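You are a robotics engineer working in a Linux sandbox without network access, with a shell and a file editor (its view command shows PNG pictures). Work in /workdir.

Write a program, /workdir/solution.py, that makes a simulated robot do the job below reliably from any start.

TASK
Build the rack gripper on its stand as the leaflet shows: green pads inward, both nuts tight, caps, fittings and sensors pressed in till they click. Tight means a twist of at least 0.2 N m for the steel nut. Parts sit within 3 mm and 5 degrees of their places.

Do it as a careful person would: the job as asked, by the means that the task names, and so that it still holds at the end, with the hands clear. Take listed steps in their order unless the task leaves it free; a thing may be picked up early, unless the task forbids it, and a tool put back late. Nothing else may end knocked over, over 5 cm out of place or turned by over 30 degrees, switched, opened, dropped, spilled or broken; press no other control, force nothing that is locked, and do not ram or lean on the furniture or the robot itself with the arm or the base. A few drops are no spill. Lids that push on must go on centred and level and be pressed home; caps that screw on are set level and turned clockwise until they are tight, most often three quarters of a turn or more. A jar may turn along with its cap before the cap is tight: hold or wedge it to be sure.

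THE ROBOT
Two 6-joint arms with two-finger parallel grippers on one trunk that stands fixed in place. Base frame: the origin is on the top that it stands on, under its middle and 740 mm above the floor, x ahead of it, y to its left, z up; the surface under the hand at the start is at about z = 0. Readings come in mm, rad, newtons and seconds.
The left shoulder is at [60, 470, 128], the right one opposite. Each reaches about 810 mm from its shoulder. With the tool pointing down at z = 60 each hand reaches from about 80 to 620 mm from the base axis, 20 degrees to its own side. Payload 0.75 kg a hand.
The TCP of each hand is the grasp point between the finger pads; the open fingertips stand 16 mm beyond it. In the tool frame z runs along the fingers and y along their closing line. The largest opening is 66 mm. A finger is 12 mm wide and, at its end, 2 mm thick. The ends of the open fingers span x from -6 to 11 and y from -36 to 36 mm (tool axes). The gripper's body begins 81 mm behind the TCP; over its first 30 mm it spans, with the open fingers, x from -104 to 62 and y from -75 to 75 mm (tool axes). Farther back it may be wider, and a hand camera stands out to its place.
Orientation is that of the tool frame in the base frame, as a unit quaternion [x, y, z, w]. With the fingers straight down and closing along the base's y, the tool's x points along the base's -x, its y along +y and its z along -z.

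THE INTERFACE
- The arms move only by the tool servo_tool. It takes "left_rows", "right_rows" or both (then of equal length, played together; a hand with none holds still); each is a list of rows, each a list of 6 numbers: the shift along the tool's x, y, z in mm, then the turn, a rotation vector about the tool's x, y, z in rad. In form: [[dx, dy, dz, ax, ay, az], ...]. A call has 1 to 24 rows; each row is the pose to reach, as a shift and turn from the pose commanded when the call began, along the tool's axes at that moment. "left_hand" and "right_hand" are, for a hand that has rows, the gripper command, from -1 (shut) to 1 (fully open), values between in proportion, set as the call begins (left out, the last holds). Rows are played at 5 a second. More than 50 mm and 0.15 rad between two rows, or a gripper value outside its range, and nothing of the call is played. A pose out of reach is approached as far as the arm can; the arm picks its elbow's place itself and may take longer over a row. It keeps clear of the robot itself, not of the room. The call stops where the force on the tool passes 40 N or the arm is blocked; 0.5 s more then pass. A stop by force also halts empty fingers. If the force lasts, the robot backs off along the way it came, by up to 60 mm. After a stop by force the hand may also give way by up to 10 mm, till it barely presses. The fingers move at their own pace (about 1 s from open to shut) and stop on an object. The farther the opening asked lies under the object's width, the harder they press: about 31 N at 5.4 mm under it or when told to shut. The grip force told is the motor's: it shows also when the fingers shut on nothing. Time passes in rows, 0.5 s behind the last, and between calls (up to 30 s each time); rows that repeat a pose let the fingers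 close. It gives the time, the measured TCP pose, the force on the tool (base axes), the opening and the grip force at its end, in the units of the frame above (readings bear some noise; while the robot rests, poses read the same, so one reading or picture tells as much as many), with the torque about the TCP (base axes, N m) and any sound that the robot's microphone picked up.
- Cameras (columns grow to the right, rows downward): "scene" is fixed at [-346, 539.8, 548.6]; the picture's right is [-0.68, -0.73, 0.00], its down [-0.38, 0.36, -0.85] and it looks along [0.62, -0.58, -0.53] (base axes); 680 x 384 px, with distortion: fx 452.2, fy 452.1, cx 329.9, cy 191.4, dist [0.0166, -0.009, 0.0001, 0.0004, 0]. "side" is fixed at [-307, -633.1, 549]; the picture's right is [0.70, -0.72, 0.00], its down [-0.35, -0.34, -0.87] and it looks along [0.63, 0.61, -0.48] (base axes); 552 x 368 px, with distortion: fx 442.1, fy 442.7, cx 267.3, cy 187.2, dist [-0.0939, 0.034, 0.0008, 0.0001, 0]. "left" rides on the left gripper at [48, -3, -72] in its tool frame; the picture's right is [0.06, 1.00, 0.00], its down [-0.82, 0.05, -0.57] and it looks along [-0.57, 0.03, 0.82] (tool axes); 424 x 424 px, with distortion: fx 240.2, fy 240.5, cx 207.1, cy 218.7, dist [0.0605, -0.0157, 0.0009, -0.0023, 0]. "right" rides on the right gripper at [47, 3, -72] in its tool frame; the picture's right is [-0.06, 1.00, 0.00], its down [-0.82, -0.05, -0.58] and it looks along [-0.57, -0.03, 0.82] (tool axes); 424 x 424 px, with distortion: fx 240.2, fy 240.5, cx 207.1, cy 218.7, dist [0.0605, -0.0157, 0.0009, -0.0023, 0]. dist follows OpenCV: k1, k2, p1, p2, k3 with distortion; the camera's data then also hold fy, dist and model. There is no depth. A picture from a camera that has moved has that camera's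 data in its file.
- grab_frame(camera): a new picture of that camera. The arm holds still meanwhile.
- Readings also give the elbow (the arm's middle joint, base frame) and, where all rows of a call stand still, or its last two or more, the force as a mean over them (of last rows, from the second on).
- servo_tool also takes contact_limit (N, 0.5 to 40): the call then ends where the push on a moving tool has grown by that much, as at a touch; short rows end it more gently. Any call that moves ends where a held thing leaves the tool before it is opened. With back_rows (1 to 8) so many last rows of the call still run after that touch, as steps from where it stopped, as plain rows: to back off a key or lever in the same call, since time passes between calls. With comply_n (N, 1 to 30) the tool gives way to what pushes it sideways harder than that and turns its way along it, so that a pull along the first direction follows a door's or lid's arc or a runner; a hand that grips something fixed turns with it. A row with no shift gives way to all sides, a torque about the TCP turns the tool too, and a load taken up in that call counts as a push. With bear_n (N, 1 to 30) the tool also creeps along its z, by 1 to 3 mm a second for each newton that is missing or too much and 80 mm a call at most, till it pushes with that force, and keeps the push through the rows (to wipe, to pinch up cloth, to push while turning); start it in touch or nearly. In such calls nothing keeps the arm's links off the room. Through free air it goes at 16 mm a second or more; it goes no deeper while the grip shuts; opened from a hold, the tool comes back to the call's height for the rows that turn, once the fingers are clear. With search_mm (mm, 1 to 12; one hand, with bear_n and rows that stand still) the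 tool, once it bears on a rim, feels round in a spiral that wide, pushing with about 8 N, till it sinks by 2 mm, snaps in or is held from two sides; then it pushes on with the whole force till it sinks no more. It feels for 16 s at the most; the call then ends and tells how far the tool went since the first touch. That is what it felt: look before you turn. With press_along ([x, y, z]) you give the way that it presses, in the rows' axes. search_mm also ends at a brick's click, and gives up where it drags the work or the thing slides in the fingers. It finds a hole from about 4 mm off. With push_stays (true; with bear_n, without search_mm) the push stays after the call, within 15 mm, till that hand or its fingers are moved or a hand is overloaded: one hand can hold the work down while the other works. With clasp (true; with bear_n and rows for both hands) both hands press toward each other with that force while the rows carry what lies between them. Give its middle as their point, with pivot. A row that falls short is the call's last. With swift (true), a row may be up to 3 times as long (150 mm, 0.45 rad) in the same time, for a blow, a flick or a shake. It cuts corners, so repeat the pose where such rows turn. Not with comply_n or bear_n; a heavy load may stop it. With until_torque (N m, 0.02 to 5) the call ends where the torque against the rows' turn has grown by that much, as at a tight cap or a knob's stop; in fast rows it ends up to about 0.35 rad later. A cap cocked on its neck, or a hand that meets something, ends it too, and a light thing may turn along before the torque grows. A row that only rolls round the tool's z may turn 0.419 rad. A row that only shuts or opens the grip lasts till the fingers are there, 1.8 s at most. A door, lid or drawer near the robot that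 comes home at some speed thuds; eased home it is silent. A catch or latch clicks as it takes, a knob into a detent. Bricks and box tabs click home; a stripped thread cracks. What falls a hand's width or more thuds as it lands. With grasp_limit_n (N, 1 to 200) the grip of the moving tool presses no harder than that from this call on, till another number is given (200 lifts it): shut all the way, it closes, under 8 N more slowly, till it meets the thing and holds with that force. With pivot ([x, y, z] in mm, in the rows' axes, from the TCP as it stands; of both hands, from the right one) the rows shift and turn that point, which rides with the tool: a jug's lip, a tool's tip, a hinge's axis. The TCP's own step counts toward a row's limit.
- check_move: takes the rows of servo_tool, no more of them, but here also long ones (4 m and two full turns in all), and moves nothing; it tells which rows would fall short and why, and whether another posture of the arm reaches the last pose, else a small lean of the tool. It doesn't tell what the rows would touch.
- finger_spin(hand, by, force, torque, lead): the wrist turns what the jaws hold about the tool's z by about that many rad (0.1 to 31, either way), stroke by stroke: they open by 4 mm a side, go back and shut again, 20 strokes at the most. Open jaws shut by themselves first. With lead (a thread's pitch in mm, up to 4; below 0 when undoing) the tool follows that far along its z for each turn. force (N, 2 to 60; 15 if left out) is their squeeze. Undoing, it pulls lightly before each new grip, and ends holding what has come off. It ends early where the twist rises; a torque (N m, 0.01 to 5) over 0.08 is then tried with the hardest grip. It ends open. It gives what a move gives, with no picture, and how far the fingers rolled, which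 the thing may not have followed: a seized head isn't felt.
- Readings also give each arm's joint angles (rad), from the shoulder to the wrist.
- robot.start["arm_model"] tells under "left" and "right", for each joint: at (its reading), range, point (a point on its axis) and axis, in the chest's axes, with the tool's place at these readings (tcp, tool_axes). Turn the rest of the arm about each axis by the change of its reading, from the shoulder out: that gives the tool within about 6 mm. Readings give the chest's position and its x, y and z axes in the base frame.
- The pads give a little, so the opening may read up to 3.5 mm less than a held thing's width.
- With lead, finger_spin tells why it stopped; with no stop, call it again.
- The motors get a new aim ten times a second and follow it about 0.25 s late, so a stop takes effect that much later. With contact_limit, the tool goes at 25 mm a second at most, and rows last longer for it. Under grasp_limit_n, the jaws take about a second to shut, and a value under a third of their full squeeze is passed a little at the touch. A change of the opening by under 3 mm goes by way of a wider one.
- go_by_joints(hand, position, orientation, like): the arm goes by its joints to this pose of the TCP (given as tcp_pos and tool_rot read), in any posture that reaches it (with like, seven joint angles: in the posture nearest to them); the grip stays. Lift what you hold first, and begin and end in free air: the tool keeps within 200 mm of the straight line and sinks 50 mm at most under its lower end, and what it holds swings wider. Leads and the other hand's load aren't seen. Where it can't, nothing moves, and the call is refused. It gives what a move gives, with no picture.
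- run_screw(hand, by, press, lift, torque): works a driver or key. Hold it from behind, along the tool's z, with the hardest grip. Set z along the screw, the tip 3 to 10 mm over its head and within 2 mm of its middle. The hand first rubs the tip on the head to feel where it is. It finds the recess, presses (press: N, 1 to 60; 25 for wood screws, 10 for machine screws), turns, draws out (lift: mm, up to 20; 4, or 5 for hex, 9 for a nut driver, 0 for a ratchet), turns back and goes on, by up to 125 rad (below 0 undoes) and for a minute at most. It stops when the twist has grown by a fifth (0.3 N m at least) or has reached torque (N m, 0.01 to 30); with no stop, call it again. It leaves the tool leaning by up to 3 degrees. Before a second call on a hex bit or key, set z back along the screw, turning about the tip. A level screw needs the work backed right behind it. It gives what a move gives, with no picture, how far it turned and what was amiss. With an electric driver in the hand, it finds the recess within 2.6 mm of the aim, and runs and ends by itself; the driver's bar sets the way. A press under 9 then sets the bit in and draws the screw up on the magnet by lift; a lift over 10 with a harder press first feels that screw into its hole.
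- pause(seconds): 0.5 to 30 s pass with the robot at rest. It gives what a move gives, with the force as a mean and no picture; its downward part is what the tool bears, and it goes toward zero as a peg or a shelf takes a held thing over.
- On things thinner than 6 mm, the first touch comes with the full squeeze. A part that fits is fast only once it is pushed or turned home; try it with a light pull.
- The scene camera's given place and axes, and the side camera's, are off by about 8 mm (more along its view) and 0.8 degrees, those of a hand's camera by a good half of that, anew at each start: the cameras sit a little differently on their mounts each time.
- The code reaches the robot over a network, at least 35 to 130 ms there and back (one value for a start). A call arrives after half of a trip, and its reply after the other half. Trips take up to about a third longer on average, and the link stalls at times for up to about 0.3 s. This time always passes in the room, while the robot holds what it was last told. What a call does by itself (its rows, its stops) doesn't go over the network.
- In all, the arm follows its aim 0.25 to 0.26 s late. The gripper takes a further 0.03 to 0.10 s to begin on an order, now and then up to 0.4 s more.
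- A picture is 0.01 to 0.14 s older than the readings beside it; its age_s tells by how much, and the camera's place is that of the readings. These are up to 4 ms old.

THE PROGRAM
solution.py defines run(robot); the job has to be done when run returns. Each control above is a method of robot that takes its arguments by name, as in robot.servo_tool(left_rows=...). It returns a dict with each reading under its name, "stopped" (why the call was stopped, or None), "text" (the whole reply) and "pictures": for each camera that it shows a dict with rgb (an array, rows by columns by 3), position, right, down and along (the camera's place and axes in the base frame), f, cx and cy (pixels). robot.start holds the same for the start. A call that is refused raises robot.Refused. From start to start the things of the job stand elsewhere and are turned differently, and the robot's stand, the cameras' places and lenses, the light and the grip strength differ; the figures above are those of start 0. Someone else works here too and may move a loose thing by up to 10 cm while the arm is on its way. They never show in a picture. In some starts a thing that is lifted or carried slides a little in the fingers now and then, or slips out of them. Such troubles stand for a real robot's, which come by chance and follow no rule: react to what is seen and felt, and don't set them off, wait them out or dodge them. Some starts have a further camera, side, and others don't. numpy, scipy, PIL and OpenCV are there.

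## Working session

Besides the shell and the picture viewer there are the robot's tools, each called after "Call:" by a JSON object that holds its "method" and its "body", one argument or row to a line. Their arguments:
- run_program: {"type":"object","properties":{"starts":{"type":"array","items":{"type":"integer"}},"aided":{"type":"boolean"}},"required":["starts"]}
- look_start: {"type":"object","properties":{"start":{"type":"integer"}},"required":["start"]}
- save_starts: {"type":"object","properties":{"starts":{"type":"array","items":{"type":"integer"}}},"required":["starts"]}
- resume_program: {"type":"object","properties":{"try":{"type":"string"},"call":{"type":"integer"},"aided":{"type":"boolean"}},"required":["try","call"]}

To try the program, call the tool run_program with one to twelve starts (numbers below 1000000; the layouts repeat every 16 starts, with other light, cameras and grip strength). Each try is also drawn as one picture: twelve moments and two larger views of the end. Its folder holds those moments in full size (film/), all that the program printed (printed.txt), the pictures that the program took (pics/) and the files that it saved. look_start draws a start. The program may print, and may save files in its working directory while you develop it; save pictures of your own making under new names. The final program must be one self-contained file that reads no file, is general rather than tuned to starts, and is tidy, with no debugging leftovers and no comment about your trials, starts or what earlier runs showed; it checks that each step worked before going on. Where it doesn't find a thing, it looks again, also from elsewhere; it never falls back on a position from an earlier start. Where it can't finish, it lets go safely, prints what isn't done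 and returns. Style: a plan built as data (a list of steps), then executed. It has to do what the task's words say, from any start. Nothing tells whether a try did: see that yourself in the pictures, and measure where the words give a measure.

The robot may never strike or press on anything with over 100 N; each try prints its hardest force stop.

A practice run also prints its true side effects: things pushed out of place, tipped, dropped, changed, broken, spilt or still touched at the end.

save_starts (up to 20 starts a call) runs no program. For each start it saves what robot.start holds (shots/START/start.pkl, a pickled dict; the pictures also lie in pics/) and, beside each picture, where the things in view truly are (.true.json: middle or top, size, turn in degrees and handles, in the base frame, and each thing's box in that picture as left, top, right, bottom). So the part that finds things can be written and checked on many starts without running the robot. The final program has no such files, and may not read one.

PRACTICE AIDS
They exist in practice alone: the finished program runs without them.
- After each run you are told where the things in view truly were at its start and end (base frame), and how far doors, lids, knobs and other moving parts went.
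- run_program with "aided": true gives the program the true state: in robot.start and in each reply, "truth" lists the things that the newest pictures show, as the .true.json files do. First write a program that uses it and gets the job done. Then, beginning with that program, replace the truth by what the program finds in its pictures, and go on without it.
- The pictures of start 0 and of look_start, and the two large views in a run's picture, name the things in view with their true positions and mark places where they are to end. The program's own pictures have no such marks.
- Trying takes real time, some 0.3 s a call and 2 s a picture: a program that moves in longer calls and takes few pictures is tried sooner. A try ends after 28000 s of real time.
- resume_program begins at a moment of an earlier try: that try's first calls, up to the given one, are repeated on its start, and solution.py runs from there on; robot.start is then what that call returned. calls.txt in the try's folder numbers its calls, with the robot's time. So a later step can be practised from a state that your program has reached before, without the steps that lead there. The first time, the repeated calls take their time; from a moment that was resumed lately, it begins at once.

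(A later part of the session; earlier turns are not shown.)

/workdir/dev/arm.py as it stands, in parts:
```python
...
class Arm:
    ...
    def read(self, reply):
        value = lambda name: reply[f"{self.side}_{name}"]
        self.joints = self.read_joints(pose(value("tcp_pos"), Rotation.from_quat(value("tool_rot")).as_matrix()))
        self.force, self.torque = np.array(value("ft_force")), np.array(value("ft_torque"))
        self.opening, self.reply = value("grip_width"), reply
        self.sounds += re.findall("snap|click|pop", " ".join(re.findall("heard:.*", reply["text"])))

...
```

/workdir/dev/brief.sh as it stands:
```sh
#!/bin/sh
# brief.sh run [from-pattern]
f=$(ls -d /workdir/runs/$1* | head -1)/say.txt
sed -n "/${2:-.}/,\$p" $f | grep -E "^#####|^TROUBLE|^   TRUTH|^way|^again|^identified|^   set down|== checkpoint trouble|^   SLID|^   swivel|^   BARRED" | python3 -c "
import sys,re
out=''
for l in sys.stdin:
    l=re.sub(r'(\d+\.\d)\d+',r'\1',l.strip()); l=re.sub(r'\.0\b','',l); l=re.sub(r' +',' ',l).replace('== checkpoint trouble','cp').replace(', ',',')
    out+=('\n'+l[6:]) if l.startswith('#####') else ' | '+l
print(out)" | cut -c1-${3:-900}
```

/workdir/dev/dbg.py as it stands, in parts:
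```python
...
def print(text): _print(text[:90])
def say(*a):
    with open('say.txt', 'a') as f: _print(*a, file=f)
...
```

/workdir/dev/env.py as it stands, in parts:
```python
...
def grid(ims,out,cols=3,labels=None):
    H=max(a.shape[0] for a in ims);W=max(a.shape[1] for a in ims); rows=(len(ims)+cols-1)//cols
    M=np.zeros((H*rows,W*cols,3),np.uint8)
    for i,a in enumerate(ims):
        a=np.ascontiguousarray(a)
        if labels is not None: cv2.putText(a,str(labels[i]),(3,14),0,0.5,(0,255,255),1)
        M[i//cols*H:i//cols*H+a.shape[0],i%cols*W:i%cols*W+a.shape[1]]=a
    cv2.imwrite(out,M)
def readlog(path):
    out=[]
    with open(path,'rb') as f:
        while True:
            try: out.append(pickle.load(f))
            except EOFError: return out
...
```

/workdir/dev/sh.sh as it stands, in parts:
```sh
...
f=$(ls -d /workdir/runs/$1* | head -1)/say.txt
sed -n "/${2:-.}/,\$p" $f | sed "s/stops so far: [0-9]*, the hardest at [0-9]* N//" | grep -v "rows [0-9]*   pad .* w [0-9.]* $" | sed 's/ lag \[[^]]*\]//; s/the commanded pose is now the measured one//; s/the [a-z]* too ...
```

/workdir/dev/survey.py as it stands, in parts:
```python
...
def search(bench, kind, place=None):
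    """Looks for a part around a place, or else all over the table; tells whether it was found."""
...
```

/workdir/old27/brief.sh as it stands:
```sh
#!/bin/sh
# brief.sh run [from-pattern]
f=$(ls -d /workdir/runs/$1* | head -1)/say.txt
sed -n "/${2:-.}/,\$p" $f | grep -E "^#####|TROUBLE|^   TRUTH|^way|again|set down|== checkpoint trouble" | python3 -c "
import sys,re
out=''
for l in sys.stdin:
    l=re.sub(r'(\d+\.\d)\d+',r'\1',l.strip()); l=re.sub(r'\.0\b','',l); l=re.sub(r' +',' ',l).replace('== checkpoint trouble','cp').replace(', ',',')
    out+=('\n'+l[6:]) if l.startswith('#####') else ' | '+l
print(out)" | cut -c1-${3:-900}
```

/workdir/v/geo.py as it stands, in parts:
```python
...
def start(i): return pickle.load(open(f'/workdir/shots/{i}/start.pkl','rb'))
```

View /workdir/v/o.png

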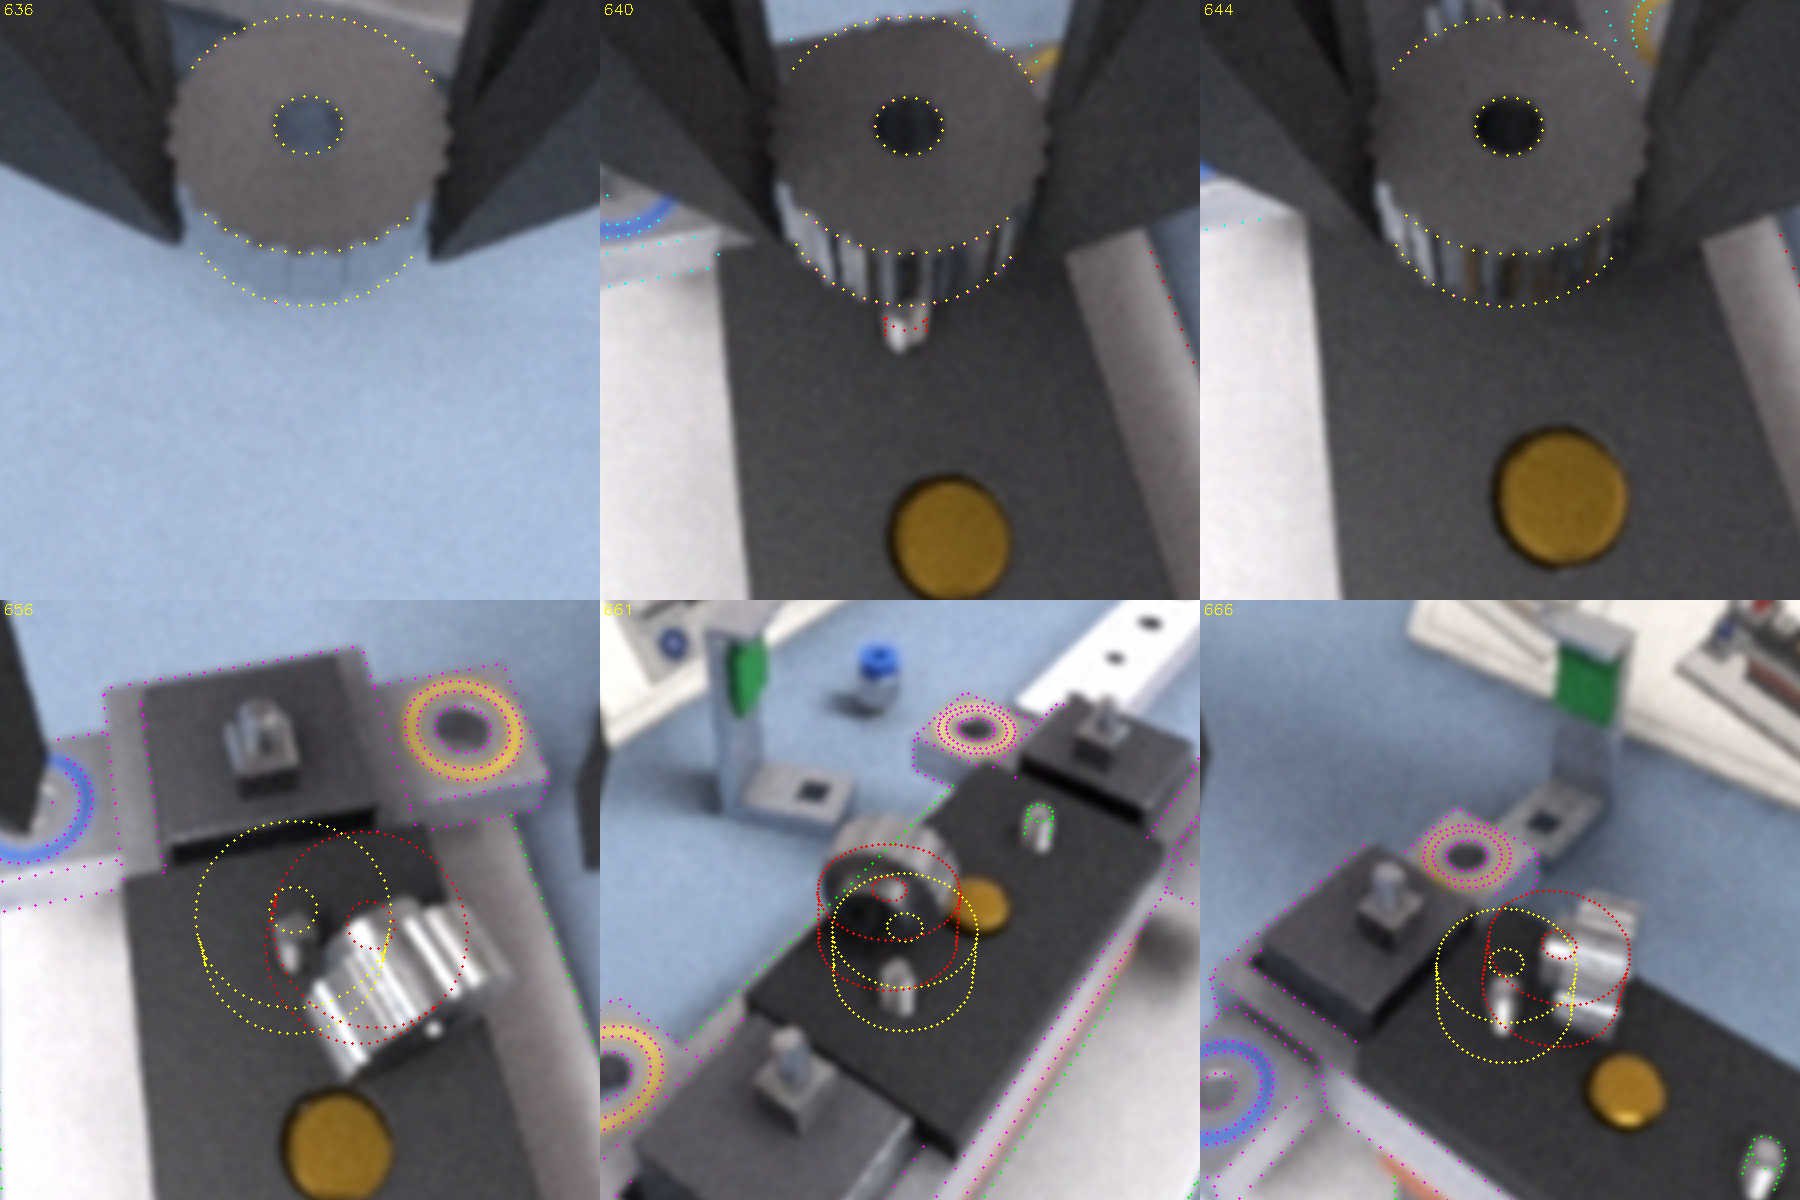

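```bash
cd /workdir; cat > dev/ins.py <<'E'
import re,glob,sys
pat=sys.argv[1]
for f in sorted(sum((glob.glob(f'/workdir/runs/{r}*/say.txt') for r in sys.argv[2:]),[])):
    for blk in open(f).read().split('##### ')[1:]:
        L=blk.split('\n')
        if not re.search(pat,L[0]): continue
        out=[]
        for l in L:
            n=lambda s: ','.join('%.1f'%float(x) for x in re.findall(r'-?\d+\.?\d*',s))
            if l.startswith('way True'): out.append(l.split()[2][0]+' L%.0f'%float(l.split()[5]))
            elif l.startswith('align'): out.append('A'+n(l))
            elif l.startswith('lowered'): out.append('low '+n(l).split(',',2)[0]+'/'+n(l).split(',')[1])
            elif l.startswith('push at'): out.append('push '+n(l).split(',',2)[0]+'/'+n(l).split(',')[1])
            elif l.startswith('sunk') or l.startswith('seen at'): out.append(l)
            elif 'HEARD' in l: out.append('*'+''.join(re.findall('snap|click|pop|thud',l)))
            elif l.startswith('   CHECK'): out.append('C'+n(l)[:0]+l.split()[1])
            elif l.startswith('TROUBLE'): out.append(l[8:].upper())
            elif l.startswith('   SLID'): out.append('slid')
        if any(o[0]=='A' or o[0]=='*' for o in out): print(f.split('/')[3][-3:],L[0].split(': ')[1][:9],' '.join(out))
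E
python3 dev/ins.py "start on" 030; python3 dev/ins.py "cap" 030;  python3 dev/ins.py "fitting|sensor" 030; python3 dev/ins.py "mount.*(finger|cover)" 030
```

```text
139 left nut l L0 A0.9,1.3,0.4 low 7.2/1.9 C0.16 C0.21 C0.2 C0.24 THE LEFT NUT IS NOT ON ITS SEAT
139 left nut low 3.6/1.4 low -1.7/1.7 l L0 A3.5,12.6,1.7 A3.3,12.1,1.8 A2.5,11.9,1.6 A2.8,12.3,1.2 low 24.3/0.7 push 2.9/11.8 A1.8,5.1,0.6 A0.9,0.4,0.5 low 6.9/1.1 C0.62
140 left nut low 3.7/0.1 low 3.3/0.1 l L0 A0.5,1.5,0.2 low 6.8/0.8 C0.59
140 right nut r L0 A0.6,0.4,0.6 low 6.9/1.0 C0.6
141 left nut low 1.2/0.8 low -1.3/1.4 l L0 A0.1,0.7,0.5 low 5.9/0.9 C0.62
141 right nut r L0 A0.8,0.3,0.2 low 5.2/1.2 C0.61
143 left nut l L0 A0.8,1.2,0.5 low 6.7/0.3 C0.62
143 right nut r L0 A0.7,4.2,0.4 A1.0,0.1,0.8 low 13.4/1.4 push 4.0/1.4 C0.64
144 left nut low 3.4/0.6 low 3.1/1.2 l L0 A0.6,0.3,0.3 low 6.0/0.5 C0.6
144 right nut r L0 A0.7,1.9,0.4 low 6.5/0.9 C0.62
145 left nut l L0 A0.8,0.0,0.3 low 5.9/1.2 C0.63
145 right nut r L0 A3.1,3.9,0.8 A0.2,1.2,0.3 low 7.9/1.0 push 2.4/0.5 C0.63
146 left nut low 2.9/0.8 low -1.3/1.0 l L0 A0.8,2.5,0.2 low 5.8/1.4 C0.63
146 right nut l L0 A0.1,1.4,0.5 low 6.0/0.7 C0.62
140 left cap r L25 A0.8,0.2,0.8 low 5.9/1.2 *snap push -2.4/1.7 C0.75
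140 right cap l L25 A1.7,5.0,0.5 A0.6,4.8,0.5 A0.7,1.8,0.5 low 7.0/1.1 *snap push -1.8/3.6 C0.77
141 left cap r L25 A0.4,2.1,0.7 low 5.7/2.0 *snap push -2.8/3.8 C0.76
141 right cap r L20 A0.3,1.9,0.2 low 0.3/1.4 push -6.2/4.0 C0.33 C0.47 C0.21 C0.33 THE RIGHT CAP IS NOT ON ITS SEAT
143 left cap r L25 A0.3,0.5,0.5 low 13.7/0.4 *snap push -2.7/1.7 C0.82
144 left cap l L20 A1.5,0.9,0.4 slid A0.5,4.7,0.5 slid slid A0.2,3.4,0.7 low 4.3/1.0 push -2.8/4.8 slid slid slid A1.8,1.9,0.5 slid slid A1.9,0.2,0.2 slid slid A0.5,1.6,0.5 low 1.8/0.5 push -4.4/5.4 C0.39 C0.26 C0.28 C0.38 THE LEFT CAP IS NOT ON ITS SEAT
144 left cap l L20 low 3.4/0.9 low -2.4/0.7 l L20 A0.7,2.6,0.4 low 4.6/1.8 *snap push -3.6/1.1 C0.77
145 left cap l L20 A0.9,1.8,0.6 low 11.8/0.7 *snap push -3.4/3.2 C0.85
145 right cap low 4.0/0.4 low -2.3/0.3 l L20 A0.2,0.1,0.4 low 11.8/0.5 *snap push -2.6/5.7 *pop A0.9,3.9,0.8 low -0.8/0.1 *snap push -3.4/4.7 C0.76
146 left cap l L25 A0.8,0.8,0.5 low 11.3/1.2 push -3.6/6.5 A1.3,0.5,0.3 A0.8,2.1,0.4 low 4.8/2.4 *snap push -3.2/4.4 C0.87
146 right cap low 2.6/1.7 low -2.6/1.2 l L20 A1.1,3.8,0.3 A1.1,0.5,0.4 low -0.7/1.4 *snap push -3.7/4.3 C0.82
140 left fitt l L10 A1.1,0.6,0.1 A0.4,0.6,0.2 low -1.5/1.0 *snap push -4.7/2.2 C0.58
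140 right fit r L10 A0.6,0.0,0.2 low -1.5/0.7 *snap push -5.5/1.9 *pop C0.63
140 right fit *snap
140 left sens l L20 A0.8,0.3,0.4 *snap low -1.3/0.5 C0.73
140 right sen r L20 A0.3,1.2,0.3 *snap low -0.3/0.1 C0.62
145 left fitt l L10 A0.3,0.4,0.1 low -1.1/1.2 *snap push -7.0/2.7 *pop C0.61
145 left fitt *snap
145 right fit r L10 A0.7,1.0,0.3 low 4.6/1.5 push 2.8/2.2 push -3.5/4.6 C0.33 C0.27 C0.34 C0.27 THE RIGHT FITTING IS NOT ON ITS SEAT
146 left fitt r L20 A0.8,4.4,0.3 A0.1,0.3,0.2 low -0.1/1.2 *snap push -4.7/4.0 C0.59
146 right fit r L10 A2.3,1.6,0.4 A2.1,1.2,0.5 A0.8,0.5,0.2 low -1.7/1.4 *snap push -4.7/1.9 C0.59
146 left sens low 3.8/0.4 low 0.5/0.5 l L10 A0.6,0.7,0.2 *snap low -0.8/0.2 C0.65
146 right sen r L10 A0.4,0.3,0.2 *snap low -1.2/0.9 C0.55
139 cover l L10 A1.6,0.5,0.5 A1.0,2.1,0.9 low 0.3/0.5 C0.62
140 cover l L10 A0.9,0.6,0.9 low 18.4/0.8 push 3.5/0.4 push 3.2/0.4 push 3.2/0.6 C0.75
140 left fing r L20 A0.7,0.8,0.1 low 0.6/1.1 C0.77
140 right fin r L0 A0.4,0.4,0.7 low -0.2/0.4 C0.72
141 cover r L20 low 1.1/0.3 low 0.8/0.3 r L10 A2.5,2.5,0.4 A0.6,3.7,0.5 low 21.8/1.1 push 0.6/0.3 C0.8
141 left fing slid low 2.7/0.7 low 2.0/1.2 l L0 A0.4,0.0,0.5 low 20.9/1.0 push -0.2/3.9 C0.73
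141 right fin r L10 A0.5,2.3,0.2 low 0.4/0.3 C0.72
143 cover l L10 A1.1,3.8,0.4 A0.7,0.1,0.1 low 0.6/0.4 C0.69
143 left fing r L20 A1.2,0.1,0.7 A0.6,2.5,0.4 low 18.7/0.6 push 2.1/1.8 A0.3,1.2,0.4 low 1.3/1.2 C0.78
143 right fin r L10 A2.0,3.4,0.4 A1.4,4.7,0.8 A0.6,4.2,0.7 A0.6,0.7,0.2 low 1.1/1.3 C0.65
144 cover l L0 A0.2,1.1,0.2 low 0.9/0.2 C0.7
144 left fing low 2.6/1.3 low 2.0/1.3 l L0 A0.2,0.0,0.3 low 0.2/0.4 C0.7
144 right fin r L0 A0.5,1.7,0.7 low 0.1/1.7 C0.77
145 cover l L0 A0.3,1.4,0.1 low 0.9/0.6 C0.74
145 left fing low 2.5/0.2 low -0.4/0.8 l L0 A0.4,0.8,0.3 low 0.4/0.5 C0.74
145 right fin r L0 A1.0,1.4,0.3 A0.9,0.2,0.2 low 16.4/0.2 push 1.2/1.9 C0.71
146 cover l L0 A0.6,0.7,0.1 low 1.1/0.3 C0.81
146 left fing low 3.5/1.0 low 1.6/0.2 l L0 A0.4,0.2,0.3 low 0.1/0.2 C0.79
146 right fin r L0 A0.7,1.7,0.4 low 23.8/1.3 push 0.9/2.5 C0.7
```

```bash
cd /workdir; sed -n '/##### plug in: right cap/,/TROUBLE/p' runs/030_start141/say.txt | grep -v "see stand\|see housing" | sed "s/stops so far: [0-9]*, the hardest at [0-9]* N//" | cut -c1-230 | tail -48 | head -42
```

```text
 1841 r rows 11 open 66  pad [ 257.5 -451.7  270.4] lag [-8  6  5  0  0 -7] F [0.9 0.6 1.3] w 65.9 
 1846 r rows 27 open 66  pad [ 223.8 -319.9  270.8] lag [ 5  3  2 -1  3  0] F [1.6 3.  5.6] w 65.9 
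 1850 r rows 19 open 66  pad [ 110.  -282.8  270.6] lag [-8  8  1  3  4 -8] F [-0.4  4.   4.3] w 65.9 
 1854 r rows 13 open 66  pad [ 112.7 -163.2  270. ] lag [-1  8  6 -2 -1  0] F [0.8 1.9 3.3] w 65.9 
TROUBLE no cap was found
##### plug in: right cap
 1860 r rows 18 open 66  pad [ 340.  -116.7  199. ] lag [ 3 11 10 -3 -4  6] F [3.8 6.  5.7] w 65.9 
   1862 see finger 0.53 n251 [ 0.2 -0.2 -0.3] [-0.1  0.   0.1]
   1862 see finger wide 0.56 n243 [ 0.  -0.4 -1.1] [-0.8 -0.4  0.4]
   CHECK 0.56 243 [0.01 0.41 1.09 0.82 0.37 0.43]
   1862 see finger 0.53 n251 [ 0.2 -0.2 -0.3] [-0.1  0.   0.1]
##### plug in: right cap
 1864 r rows 14   pad [ 244.3 -400.2  258.9] lag [10 -5 17 -1 -3 11] F [-0.8  0.3 -2.9] w 65.9 
 1867 l rows 13 open 66  pad [303.1  54.6 249.9] lag [0 8 1 2 2 0] F [ 1.4 -0.8  4.1] w 65.9 
 1872 l rows 21 open 66  pad [339.   77.9 248.8] lag [-1 26 -5  1  9 -2] F [-7.1 10.  -6.8] w 65.9 
 1877 l rows 15 open 66  pad [355.5  37.3 190.7] lag [-2 15 -1  2 -1  1] F [ 2.5 -4.   5.5] w 65.9 
 1882 l rows 22 open 66  pad [337.8  36.5 190.3] lag [ 0 22 -2  0  8  0] F [-5.9  9.6 -3.3] w 65.9 
 1887 l rows 22 open 66  pad [326.6  24.3 191.5] lag [ 0 20 -6  0 14  5] F [-10.8  15.2  -6.1] w 65.9 
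 1891 l rows 19 open 66  pad [237.4  78.4 265.2] lag [ 1 32 -1  1  3 -2] F [-1.1  3.  -5.2] w 65.9 
 1895 l rows 9 open 66  pad [399.3 148.4 266.2] lag [-1 25  3  1 -3  1] F [ 4.2 -3.6  3.7] w 65.9 
 1899 l rows 8 open 66  pad [368.6 258.6 267.1] lag [-4 28 -7  3  5 -4] F [ 0.  -0.8 -1.5] w 65.9 
 1903 l rows 9 open 66  pad [386.8 438.5 266.7] lag [-2 15  8 -2  0 -2] F [-1.2  0.2 -3.3] w 65.9 
 1907 l rows 9 open 66  pad [247.4 399.7 266.8] lag [-3  8  6  2  0 -3] F [1.7 1.2 2.9] w 65.9 
 1912 l rows 25 open 66  pad [305.6 289.1 266. ] lag [ 0 18  4  2  0 -2] F [ 0.2  0.2 -2.5] w 65.9 
 1916 l rows 14 open 66  pad [230.9 226.5 266.6] lag [-1 18  2  3  2 -2] F [ 1.3 -1.1  0.5] w 65.9 
 1920 l rows 9 open 66  pad [112.6 161.  266.1] lag [ 4 20  3  0  2  3] F [ 0.3  2.1 -2.8] w 65.9 
 1924 l rows 12 open 66  pad [ 89.7 271.9 266. ] lag [ 3 11  7  0 -1  5] F [ 1.9  0.4 -0.3] w 65.9 
 1928 l rows 10 open 66  pad [167.5  71.  267.3] lag [-1 26 -1  1  3  1] F [-3.7 10.4 -9.1] w 65.9 
 1932 l rows 13   pad [245.3 398.6 256.4] lag [-12   9   4   2   2 -11] F [ 4.6 -2.8  6.8] w 65.9 
 1935 r rows 14 open 66  pad [312.2 -65.9 249.8] lag [-5 -8 38  3 -7 -8] F [ -7.9 -13.8  -7.4] w 65.9 
 1940 r rows 21 open 66  pad [348.1 -88.7 253.9] lag [ 1  6 16 -4  1  3] F [ -8.2 -11.5  -7.1] w 65.9 
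 1946 r rows 33 open 66  pad [338.  -31.1 193.8] lag [ 0  3 17  0  2 -2] F [-10.8 -19.7  -7.9] w 65.9 
 1951 r rows 22 open 66  pad [349.6 -44.6 188.4] lag [ -1   3  27  -2 -11  -1] F [-6.5 -9.8 -4.2] w 65.9 
 1956 r rows 22 open 66  pad [365.8 -50.1 195.2] lag [-1 21 -1 -3  4  3] F [5.  6.3 5.7] w 65.9 
 1960 r rows 23 open 66  pad [210.1 -73.6 267.3] lag [-3 20 16  0 -6 -5] F [2.6 5.7 1. ] w 65.9 
 1964 r rows 11 open 66  pad [ 388.3 -151.6  267.5] lag [ 1 18 16 -2 -3  1] F [5.  4.1 2.9] w 65.9 
 1968 r rows 8 open 66  pad [ 461.5 -261.5  267.5] lag [-5 22  8  2 -3 -6] F [4.1 3.  1.3] w 65.9 
 1972 r rows 9 open 66  pad [ 506.  -428.   266.4] lag [ 4 24  8  1 -4  5] F [7.  1.1 5.1] w 65.9 
 1976 r rows 9 open 66  pad [ 382.2 -525.1  271.1] lag [-2 16  0  0  6 -4] F [ 8.9 -0.6  6.9] w 65.9 
 1980 r rows 14 open 66  pad [ 424.9 -367.8  270.3] lag [-3 17  0  2 -2 -3] F [9.1 2.8 6.9] w 65.9 
 1984 r rows 18 open 66  pad [ 357.7 -331.7  268.6] lag [-1 15  7 -1 -3 -1] F [5.7 1.4 4.1] w 65.9 
 1989 r rows 26 open 66  pad [ 375.6 -249.   270.3] lag [-2 16  7  4 -5 -4] F [3.2 2.8 2.2] w 65.9 
```

```bash
cd /workdir; cat > dev/blk.py <<'E'
# blk.py run pattern index [from-pattern]: the log of one step
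import re,glob,sys
f=glob.glob(f'/workdir/runs/{sys.argv[1]}*/say.txt')[0]
B=[b for b in open(f).read().split('##### ')[1:] if re.search(sys.argv[2],b.split('\n')[0])][int(sys.argv[3])]
if len(sys.argv)>4: B=B[re.search(sys.argv[4],B).start():]
last=None
for l in B.split('\n'):
    if re.search('see (stand|housing)',l) or l==last: continue
    last=l
    l=re.sub(r'stops so far: \d+, the hardest at \d+ N|the commanded pose is now the measured one|the \w+ tool went since the first touch','',l)
    print(re.sub(' +',' ',re.sub(r'(\d\.\d\d)\d+',r'\1',l))[:200])
E
python3 dev/blk.py 030_start141 "plug in: right cap" 0 "pick miss" | head -44
```

```text
pick miss [0.84 0.15 0.18]
 1162 see cap 0.50 n120 [0.2 0.3 0.8] [ 0.1 -0.1 0. ]
 1163 r rows 6 open 0 pad [ 426.1 -314.1 8.9] lag [-1 0 2 -7 3 2] F [-2.6 -2. 4.1] w 14.7 
 1164 r rows 7 pad [ 425.7 -315.2 37.7] lag [-2 35 16 2 -3 -7] F [-1.7 -0.4 -8.7] w 14.7 
 1166 see cap held 0.78 n51 [ 0.8 -0.2 0.2] [-0.1 -2.6 -0. ]
 1169 r rows 34 pad [366.6 -74.3 142. ] lag [ 1 11 2 0 7 0] F [-12.6 -20.1 -6.2] w 14.7 
 1171 see cap held 0.50 n47 [ 1.4 -0.1 0.4] [-0. -0.3 -0. ]
 1171 see cap held wide 0.54 n46 [ 1.8 -0. 0.1] [ 0. -0.3 0. ]
 1171 see finger 0.72 n156 [-1.3 2. 0.3] [-0.6 -0.1 -0.4]
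 1172 r rows 3 pad [370.2 -68.1 127.5] lag [ 4 12 3 -1 3 0] F [-14. -21.9 -6.6] w 14.7 
 1173 r rows 3 pad [371.9 -69.1 117.6] lag [ 2 10 -1 4 0 -4] F [4.5 7.7 4.8] w 14.7 
 1175 see cap held 0.45 n45 [ 1. 0.1 -0.3] [-0. -0. 0.]
 1175 see cap held wide 0.56 n47 [ 2.4 -0.1 -1.7] [-0. -0.3 -0. ]
 1175 see finger 0.75 n136 [-0.1 0.3 0.6] [ 0.2 -0.2 -0.3]
 1176 r rows 2 pad [371.1 -68.4 116.5] lag [ -2 12 -1 1 7 -10] F [-1. -2.4 1.8] w 14.7 
 1177 r rows 2 pad [370.7 -65.9 110.9] lag [-2 13 5 0 -1 -2] F [6.5 9.5 5.1] w 14.7 
 1178 r rows 2 pad [370.7 -66.6 110.4] lag [ -2 12 10 6 -10 5] F [7.2 9.8 5. ] w 14.7 
 1179 r rows 2 pad [370.6 -66.8 110.2] lag [-2 13 9 6 -8 5] F [5.2 8.5 4.2] w 14.7 
align miss [0.29 1.89 0.17]
 1180 r rows 2 pad [372. -66.9 108. ] lag [-1 14 -2 -1 4 5] F [5. 6.1 4.1] w 14.7 
 1181 r rows 2 pad [370.1 -66.5 102. ] lag [ 1 13 9 -4 -4 2] F [ 7.3 10.4 3.6] w 14.7 
 1182 r rows 2 pad [371. -65.4 99.6] lag [ 0 13 3 7 -2 -4] F [6. 7.9 5.1] w 14.7 
 1183 r rows 2 pad [371.2 -66.2 97.4] lag [ 2 11 2 3 -2 1] F [ 7.8 13.5 10.9] w 14.7 
 1184 r rows 2 pad [371.4 -65.7 97.1] lag [ 3 12 -6 0 0 4] F [12.5 21. 13.7] w 14.7 
 1185 r rows 2 pad [371.1 -65.3 97.1] lag [ 6 11 -11 -9 -1 3] F [12.4 21.3 13.6] w 14.7 
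lowered to 0.3 [1.43 0.33 0.45]
 1186 r rows 10 {'bear_n': 25} pad [370.7 -63.2 90.7] lag [0 0 0 0 0 0] F [ 6.8 15.7 30.8] w 13.8 
push at -6.2 [4.02 6.25 2.68]
 1187 r rows 3 open 46 pad [382.3 -65.9 91.9] lag [-17 2 -9 -11 -14 9] F [ 4.9 0.8 21. ] w 44.5 
 1189 r rows 6 pad [376.4 -74.2 139.2] lag [-1 53 8 5 -1 -5] F [ 1.1 1.1 -6.4] w 45.8 
 1191 see cap 0.09 n120 [ 1.4 -0.1 0.5] [-0.1 0.1 -0. ]
 1191 see cap wide 0.33 n120 [0.6 2.4 1.7] [ 0.6 0.2 -0. ]
 CHECK 0.33 120 [0.62 2.42 1.66 0.61 0.21 0. ]
 1195 r rows 27 open 66 pad [ 341.5 -107.8 181.8] lag [0 6 0 0 4 2] F [2.4 4. 5.5] w 65.9 
 1197 see cap 0.18 n74 [-0.4 1. 0.4] [-0.1 0. -0. ]
 1197 see cap wide 0.47 n114 [-7.9 -1.9 3.5] [ 8. -4.4 0. ]
 CHECK 0.47 114 [7.94 1.87 3.47 7.96 4.37 0. ]
 1200 r rows 17 open 66 pad [ 407.9 -101.3 185. ] lag [-2 16 10 -2 -2 0] F [-13. -10.1 -5.8] w 65.9 
 1202 see cap 0.18 n121 [-0.9 0.1 0. ] [ 0.1 -0.1 0. ]
 1202 see cap wide 0.21 n83 [ 2.6 1.5 -2.7] [-3. 5.8 -0. ]
 CHECK 0.21 83 [2.62 1.49 2.7 2.95 5.77 0. ]
 1206 r rows 29 open 66 pad [333. -41. 184.7] lag [ 1 29 -5 1 3 -2] F [ 6.7 14.8 7.1] w 65.9 
 1208 see cap 0.18 n121 [0.5 0.5 0.2] [-0.1 -0.1 -0. ]
 1208 see cap wide 0.33 n121 [-7.3 8.1 3.3] [-2.3 -1.3 -0. ]
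```

```bash
cd /workdir; python3 dev/sv.py 030_start141 1166 1171 1175 1191 1197 1202 -z
```

```text
(no output)
```

View /workdir/v/o.png

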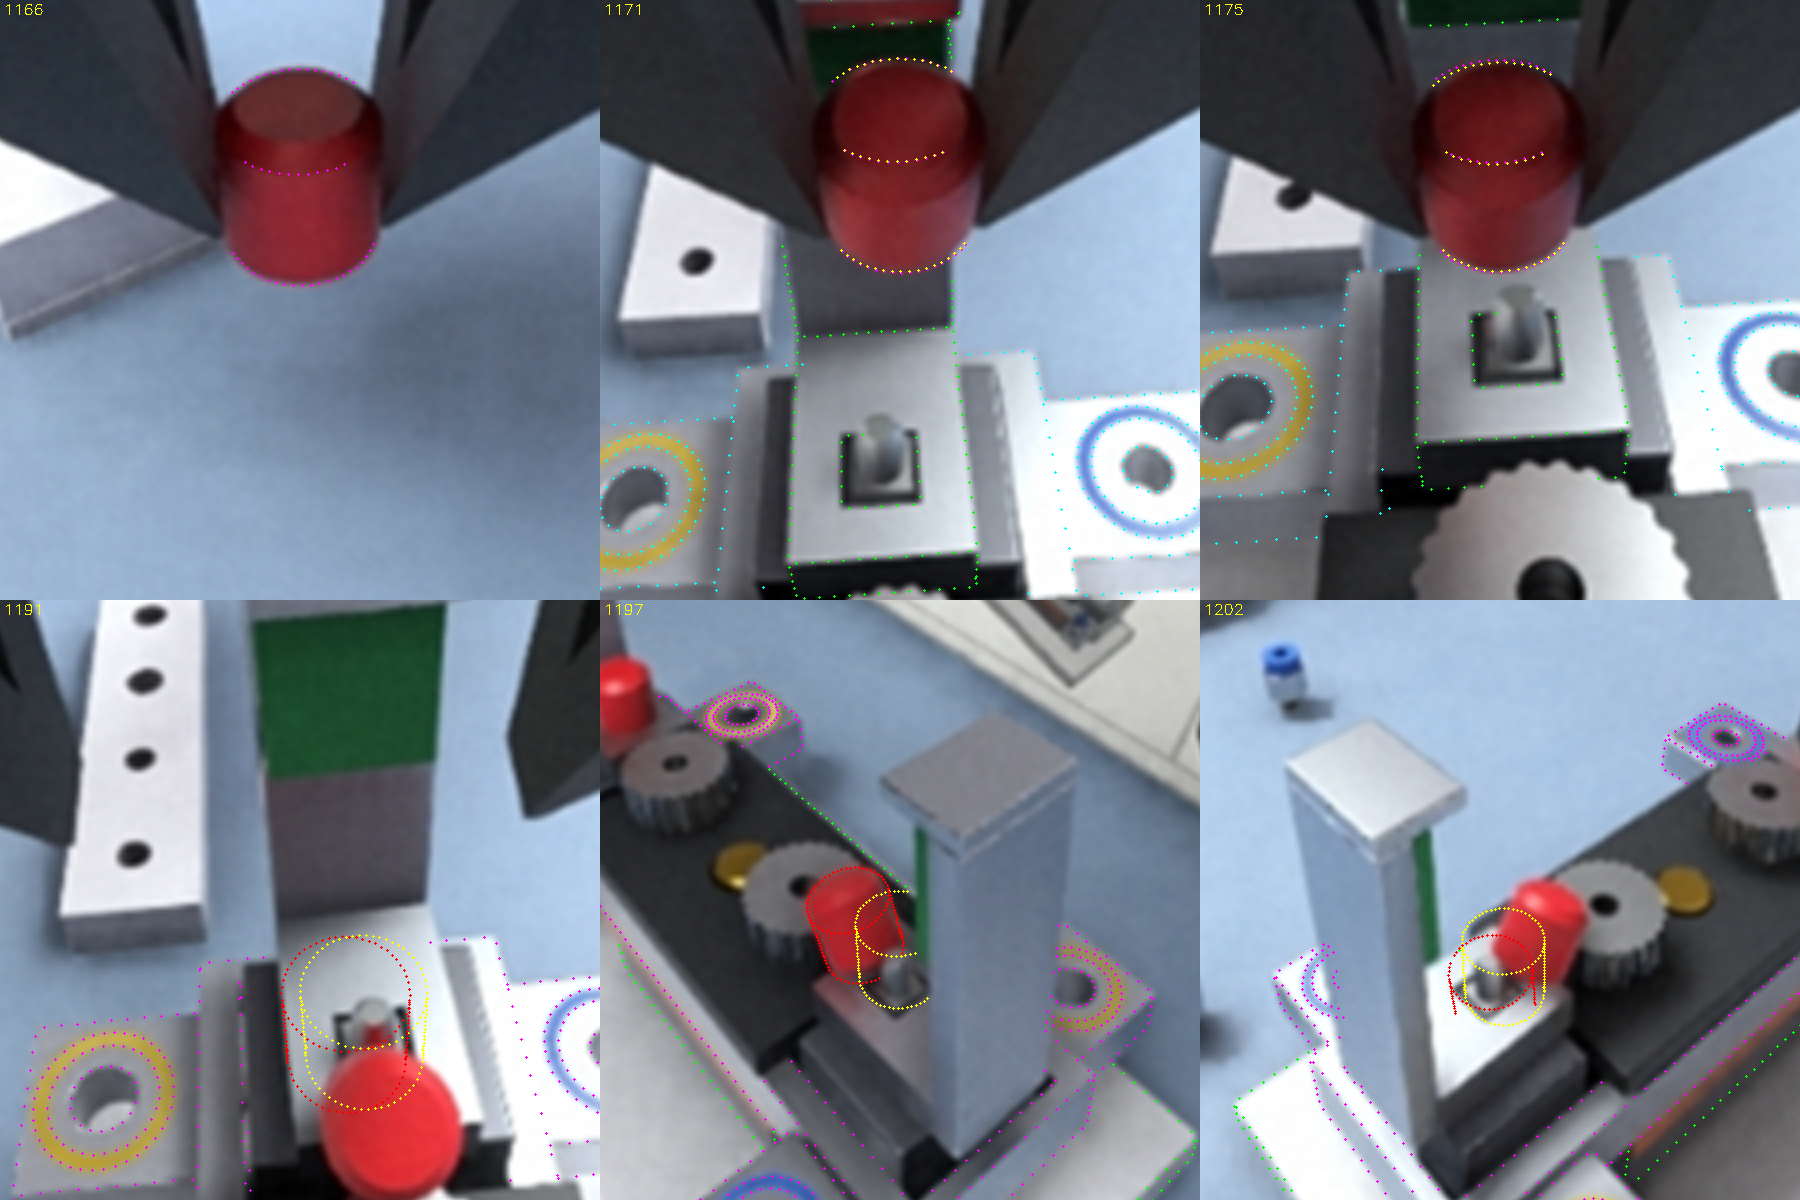

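```bash
cd /workdir; python3 dev/blk.py 030_start142 "mount: cover" 1 | grep -v "rows" | head -24; python3 dev/blk.py 030_start146 "stud: right nut" 0 | tail -8;  python3 dev/blk.py 030_start146 "stud: right nut" 2 | tail -8; python3 dev/blk.py 030_start146 "stud: right nut" 4 | head -8; dev/brief.sh 030_start143 "plug in: right cap" 600 | head -12; dev/brief.sh 030_start144 "plug in: left cap" 600 | head -14
```

```text
mount: cover
again cover 0.72 [422. 82. 0.] 0.0 138.0
 558 see cover 0.28 n184 [-4.4 4.2 -0.9] [ 0.1 -0.2 -1.5]
 558 see cover 0.45 n213 [ 1.8 -6.3 -1.3] [ 0.2 -0.2 -6.8]
 558 see cover 0.34 n206 [ 2.1 10.8 0.1] [ 0. -0. 0.7]
 trial [422. 82. 0.] 0.0 138.0 [(0.28, 184), (0.45, 213), (0.34, 206)]
 558 see cover 0.28 n184 [-7.6 6.3 -0.8] [ 0.1 -0.1 4.5]
 558 see cover 0.45 n213 [-0.6 -3.4 -1.3] [ 0.2 -0.2 -0.8]
 558 see cover 0.32 n210 [-1.7 8.8 -0.2] [ 0.1 -0.1 6.7]
 trial [422. 86. 0.] 0.0 132.0 [(0.28, 184), (0.45, 213), (0.32, 210)]

 730 see nut 0.63 n158 [ 0.7 -0.9 -1.2] [-0.1 0. -0. ]
 set down True
 TRUTH [([315.0, 68.0, 78.0], 111.0, 0), ([171.0, -41.0, 8.0], -102.0, 0)]
 733 r rows 22 pad [164.9 -62.2 247.3] lag [0 0 0 0 0 0] F [ -2.9 -10.7 -9.9] w 57.4 right hand out of reach, approached as far as the arm can: row 9 (row 9: joint 5 at its end (1 is at the shoulder);
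TROUBLE the right arm was stopped on its way
 TRUTH [([315.0, 68.0, 78.0], 111.0, 0), ([171.0, -41.0, 8.0], -102.0, 0)]
== checkpoint trouble call 734 time 980.5

start on its stud: right nut
 737 r rows 15 pad [163.7 -61.1 255.3] lag [0 0 0 0 0 0] F [ 2.3 7.5 -2.9] w 57.4 right hand out of reach, approached as far as the arm can: row 2 (row 2: joint 5 at its end (1 is at the shoulder); sh
TROUBLE the right arm was stopped on its way
 TRUTH [([315.0, 68.0, 78.0], 111.0, 0), ([171.0, -41.0, 8.0], -102.0, 0)]
== checkpoint trouble call 738 time 983.0

start on its stud: right nut
 741 r rows 15 pad [ 247.9 -399.9 258.7] lag [ 2 11 2 0 2 2] F [1.9 2.1 1.7] w 57.4 
way True left 2.60 lean 0.0 yaw -74.61 [170.56 -39.8 -0.02] [314.49 13.62 70.03] []
 744 l rows 22 open 43 pad [168.9 -42.6 89.6] lag [-1 9 -5 0 8 0] F [ 0. -1.6 4.2] w 42.6 
 746 see nut 0.68 n171 [ 0.3 -0.9 -1.6] [-0. -0.1 0. ]
 747 l rows 9 pad [171.3 -41.1 34.1] lag [2 4 3 1 4 4] F [ 1.4 -3. 4.7] w 42.6 
 748 l rows 2 pad [169.3 -42.9 28.5] lag [2 2 5 2 2 5] F [ 0.8 -2. 3.6] w 42.6 
 750 see nut 0.56 n191 [-0.2 -0.2 1.3] [-0.1 0.1 -0. ]

plug in: right cap | way True right 8.9 lean 19.9 yaw -90.4 [ 470. -100. 0.] [366.6 -69.2 83.3] [] | swivel 0.1 0.4 103 [12.7 0 -5.4 0.3 56.8 -0.3] | SLID [-13.8 0.6 1.1 -0.6 55 0.1] | TROUBLE the cap has slid too far in the fingers | TRUTH [([358,-75,159],-157,16),([366,52,92],-159,0)] | cp call 1268 time 1759.4
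plug in: right cap | swivel 0 0.6 40 [ -6.3 -0.4 -11.5 0 -100 -0.1] | set down False | TRUTH [([198,-19,8],11,0),([366,52,92],-159,0)] | TROUBLE the cap is not where it was | TRUTH [([198,-19,8],11,0),([366,52,92],-159,0)] | cp call 1285 time 1784.9
plug in: right cap | TROUBLE row 8 steps farther than a row can; nothing moved | TRUTH [([198,-19,8],11,0),([366,52,92],-159,0)] | cp call 1289 time 1784.9
plug in: right cap | TROUBLE row 7 steps farther than a row can; nothing moved | TRUTH [([198,-19,8],11,0),([366,52,92],-159,0)] | cp call 1293 time 1784.9
plug in: right cap | TROUBLE row 7 steps farther than a row can; nothing moved | TRUTH [([198,-19,8],11,0),([366,52,92],-159,0)] | cp call 1297 time 1784.9
plug in: right cap | TROUBLE row 7 steps farther than a row can; nothing moved | TRUTH [([198,-19,8],11,0),([366,52,92],-159,0)] | cp call 1301 time 1784.9

plug in: left cap | way True left 6.5 lean 19.9 yaw 90.1 [ 124.3 -112.1 -0] [314.6 101 84.5] [] | SLID [ 0.1 0.2 2.7 0.4 -4 0] | SLID [ 0.1 0.2 2.8 0.4 -4.2 0] | SLID [ 0 0.2 2.9 0.4 -4.3 0] | SLID [ 0 0.2 2.9 0.4 -4.3 0] | SLID [ 0.5 0.2 2.7 0.5 -4.4 0] | SLID [ 0.7 0.2 2.7 0.5 -4.5 0] | SLID [ 1. 0.2 2.5 0.6 -4.6 0] | SLID [ 1.1 0.2 2.5 0.6 -4.7 0] | SLID [ 1.2 0.2 2.3 0.6 -4.8 0] | SLID [ 1.3 0.2 2.3 0.6 -4.8 0] | TROUBLE the left cap is not on its seat | TRUTH [([443,17,8],-137,0),([318,86,93],34,76)] | cp call 1156 time 1547.7
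plug in: left cap | again cap 0.7 [448. 14. 15.4] 180 0 | identified cap [442.2 20.5 -0] 0 -2.4e-05
plug in: left cap | way True left 6.9 lean 19.9 yaw 89.5 [438. 20. 0.] [313.4 105 84.9] ['cap'] | set down True | TRUTH [([149,34,8],-47,0),([318,86,93],34,76)] | way True left 6.3 lean 20 yaw 89.4 [147.8 36.8 -0] [313.7 105.4 85] [] | TRUTH [([-62,-1,92],59,0)]
press home: left cap | TRUTH [([-62,-1,92],59,0)]
plug in: right cap | way True left 5.9 lean 20 yaw -88.9 [442.4 21.2 -0] [315.1 -17.5 84.1] [] | TROUBLE the cap is not where it was | TRUTH [([315,101,92],59,0),([487,48,8],-92,90)] | cp call 1289 time 1713.3
plug in: right cap | again cap 0.7 [484.3 61.3 7.9] 90 -108
plug in: right cap | again cap 0.7 [485.8 56.6 7.9] 90 -120 | TROUBLE no cap was found | TRUTH [([315,101,92],59,0),([487,48,8],-92,90)] | cp call 1494 time 1958.3
plug in: right cap
plug in: right cap | again cap 0.7 [485.1 57 7.9] 90 -114 | TROUBLE no cap was found | TRUTH [([315,101,92],59,0),([487,48,8],-92,90)] | cp call 1666 time 2169.8
plug in: right cap
plug in: right cap | again cap 0.7 [486.5 56.2 7.9] 90 -126 | TROUBLE no cap was found | TRUTH [([315,101,92],59,0),([487,48,8],-92,90)] | cp call 1838 time 2381
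plug in: right cap
plug in: right cap | again cap 0.7 [487.1 55.7 7.9] 90 -131.9 | TROUBLE no cap was found | TRUTH [([315,101,92],59,0),([487,48,8],-92,90)] | cp call 2010 time 2592.8
```

```bash
cd /workdir; python3 - <<'E'
exec(open('/workdir/dev/env.py').read())
def pics(run): return {e['n']:e for e in readlog(glob.glob('/workdir/runs/'+run+'*')[0]+'/log.pkl') if e['tag']=='pic'}
out=[];labs=[]
for run,lo,hi in (('030_start142',540,558),('030_start144',1310,1335),('030_start139',1215,1219)):
    P=pics(run); ns=[n for n in P if lo<=n<=hi][-3:]; print(run,ns)
    for n in ns: out.append(np.ascontiguousarray(cv2.resize(P[n]['pic']['rgb'],None,fx=1.4,fy=1.4)[::-1,::-1,::-1])); labs.append(f'{run[-3:]} {n}')
grid(out[:6],'/workdir/v/o.png',3,labs)
E
python3 dev/blk.py 030_start144 "plug in: right cap" 1 "again" | grep -v "see finger" | head -20
```

```text
030_start142 [547, 552, 558]
030_start144 [1324, 1329, 1334]
030_start139 [1218]
again cap 0.75 [484.38 61.32 7.99] 90.0 -108.00
 1312 l rows 23 open 66 pad [447.9 87.5 94.7] lag [ 0 2 -1 -1 7 2] F [ 3.5 -2.2 5.4] w 65.5 
 1317 l rows 19 open 66 pad [424.6 57.8 94. ] lag [ 2 13 4 -1 14 2] F [-12.7 20.7 -3.2] w 65.5 
 1322 l rows 11 open 66 pad [434. 53. 87.6] lag [ -1 32 -10 -5 11 3] F [ 7.6 -10.9 3.6] w 65.5 
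 1324 see cap 0.27 n145 [-5. 3.9 -0.4] [-10. -0.3 0.6]
 1324 see cap 0.27 n121 [-6.1 6.1 6.5] [ 2.1 -0.4 0.7]
 1324 see cap 0.43 n101 [-2.4 5.8 0.5] [-16.9 -0.2 0.3]
 trial [484.38 61.32 7.99] 90.0 -108.00 [(0.27, 145), (0.27, 121), (0.43, 101)]
 1324 see cap 0.28 n121 [9.7 3.8 0.8] [-0. -0.2 0.1]
 1324 see cap 0.26 n120 [ 6. -0.2 5.1] [-0.4 -0.5 0.1]
 1324 see cap 0.46 n121 [ 6.7 -0.3 3.4] [-0.3 -0.3 0. ]
 trial [478. 52. 0.] 0.0 0.0 [(0.28, 121), (0.26, 120), (0.46, 121)]
 1324 see cap 0.17 n126 [-2.5 -1.5 -3.5] [-7.5 -0. 0.3]
 1324 see cap 0.25 n121 [-3.5 4.4 4.6] [-11.1 -0.1 0.5]
 1324 see cap 0.29 n106 [-3.4 6.3 0.9] [-14.5 -0.2 0.5]
 trial [485.85 60.67 7.99] 90.0 -120.00 [(0.17, 126), (0.25, 121), (0.29, 106)]
 1324 see cap 0.24 n145 [-6.2 3.5 -0.2] [-0. -0.1 -0.1]
 1324 see cap 0.22 n144 [-3.5 0.7 -2.3] [ 0.2 -0.2 -0. ]
 1324 see cap 0.42 n145 [-7.2 -0.2 3.5] [-0.4 0.1 0. ]
 trial [482. 52. 15.4] 180.0 0.0 [(0.24, 145), (0.22, 144), (0.42, 145)]
```

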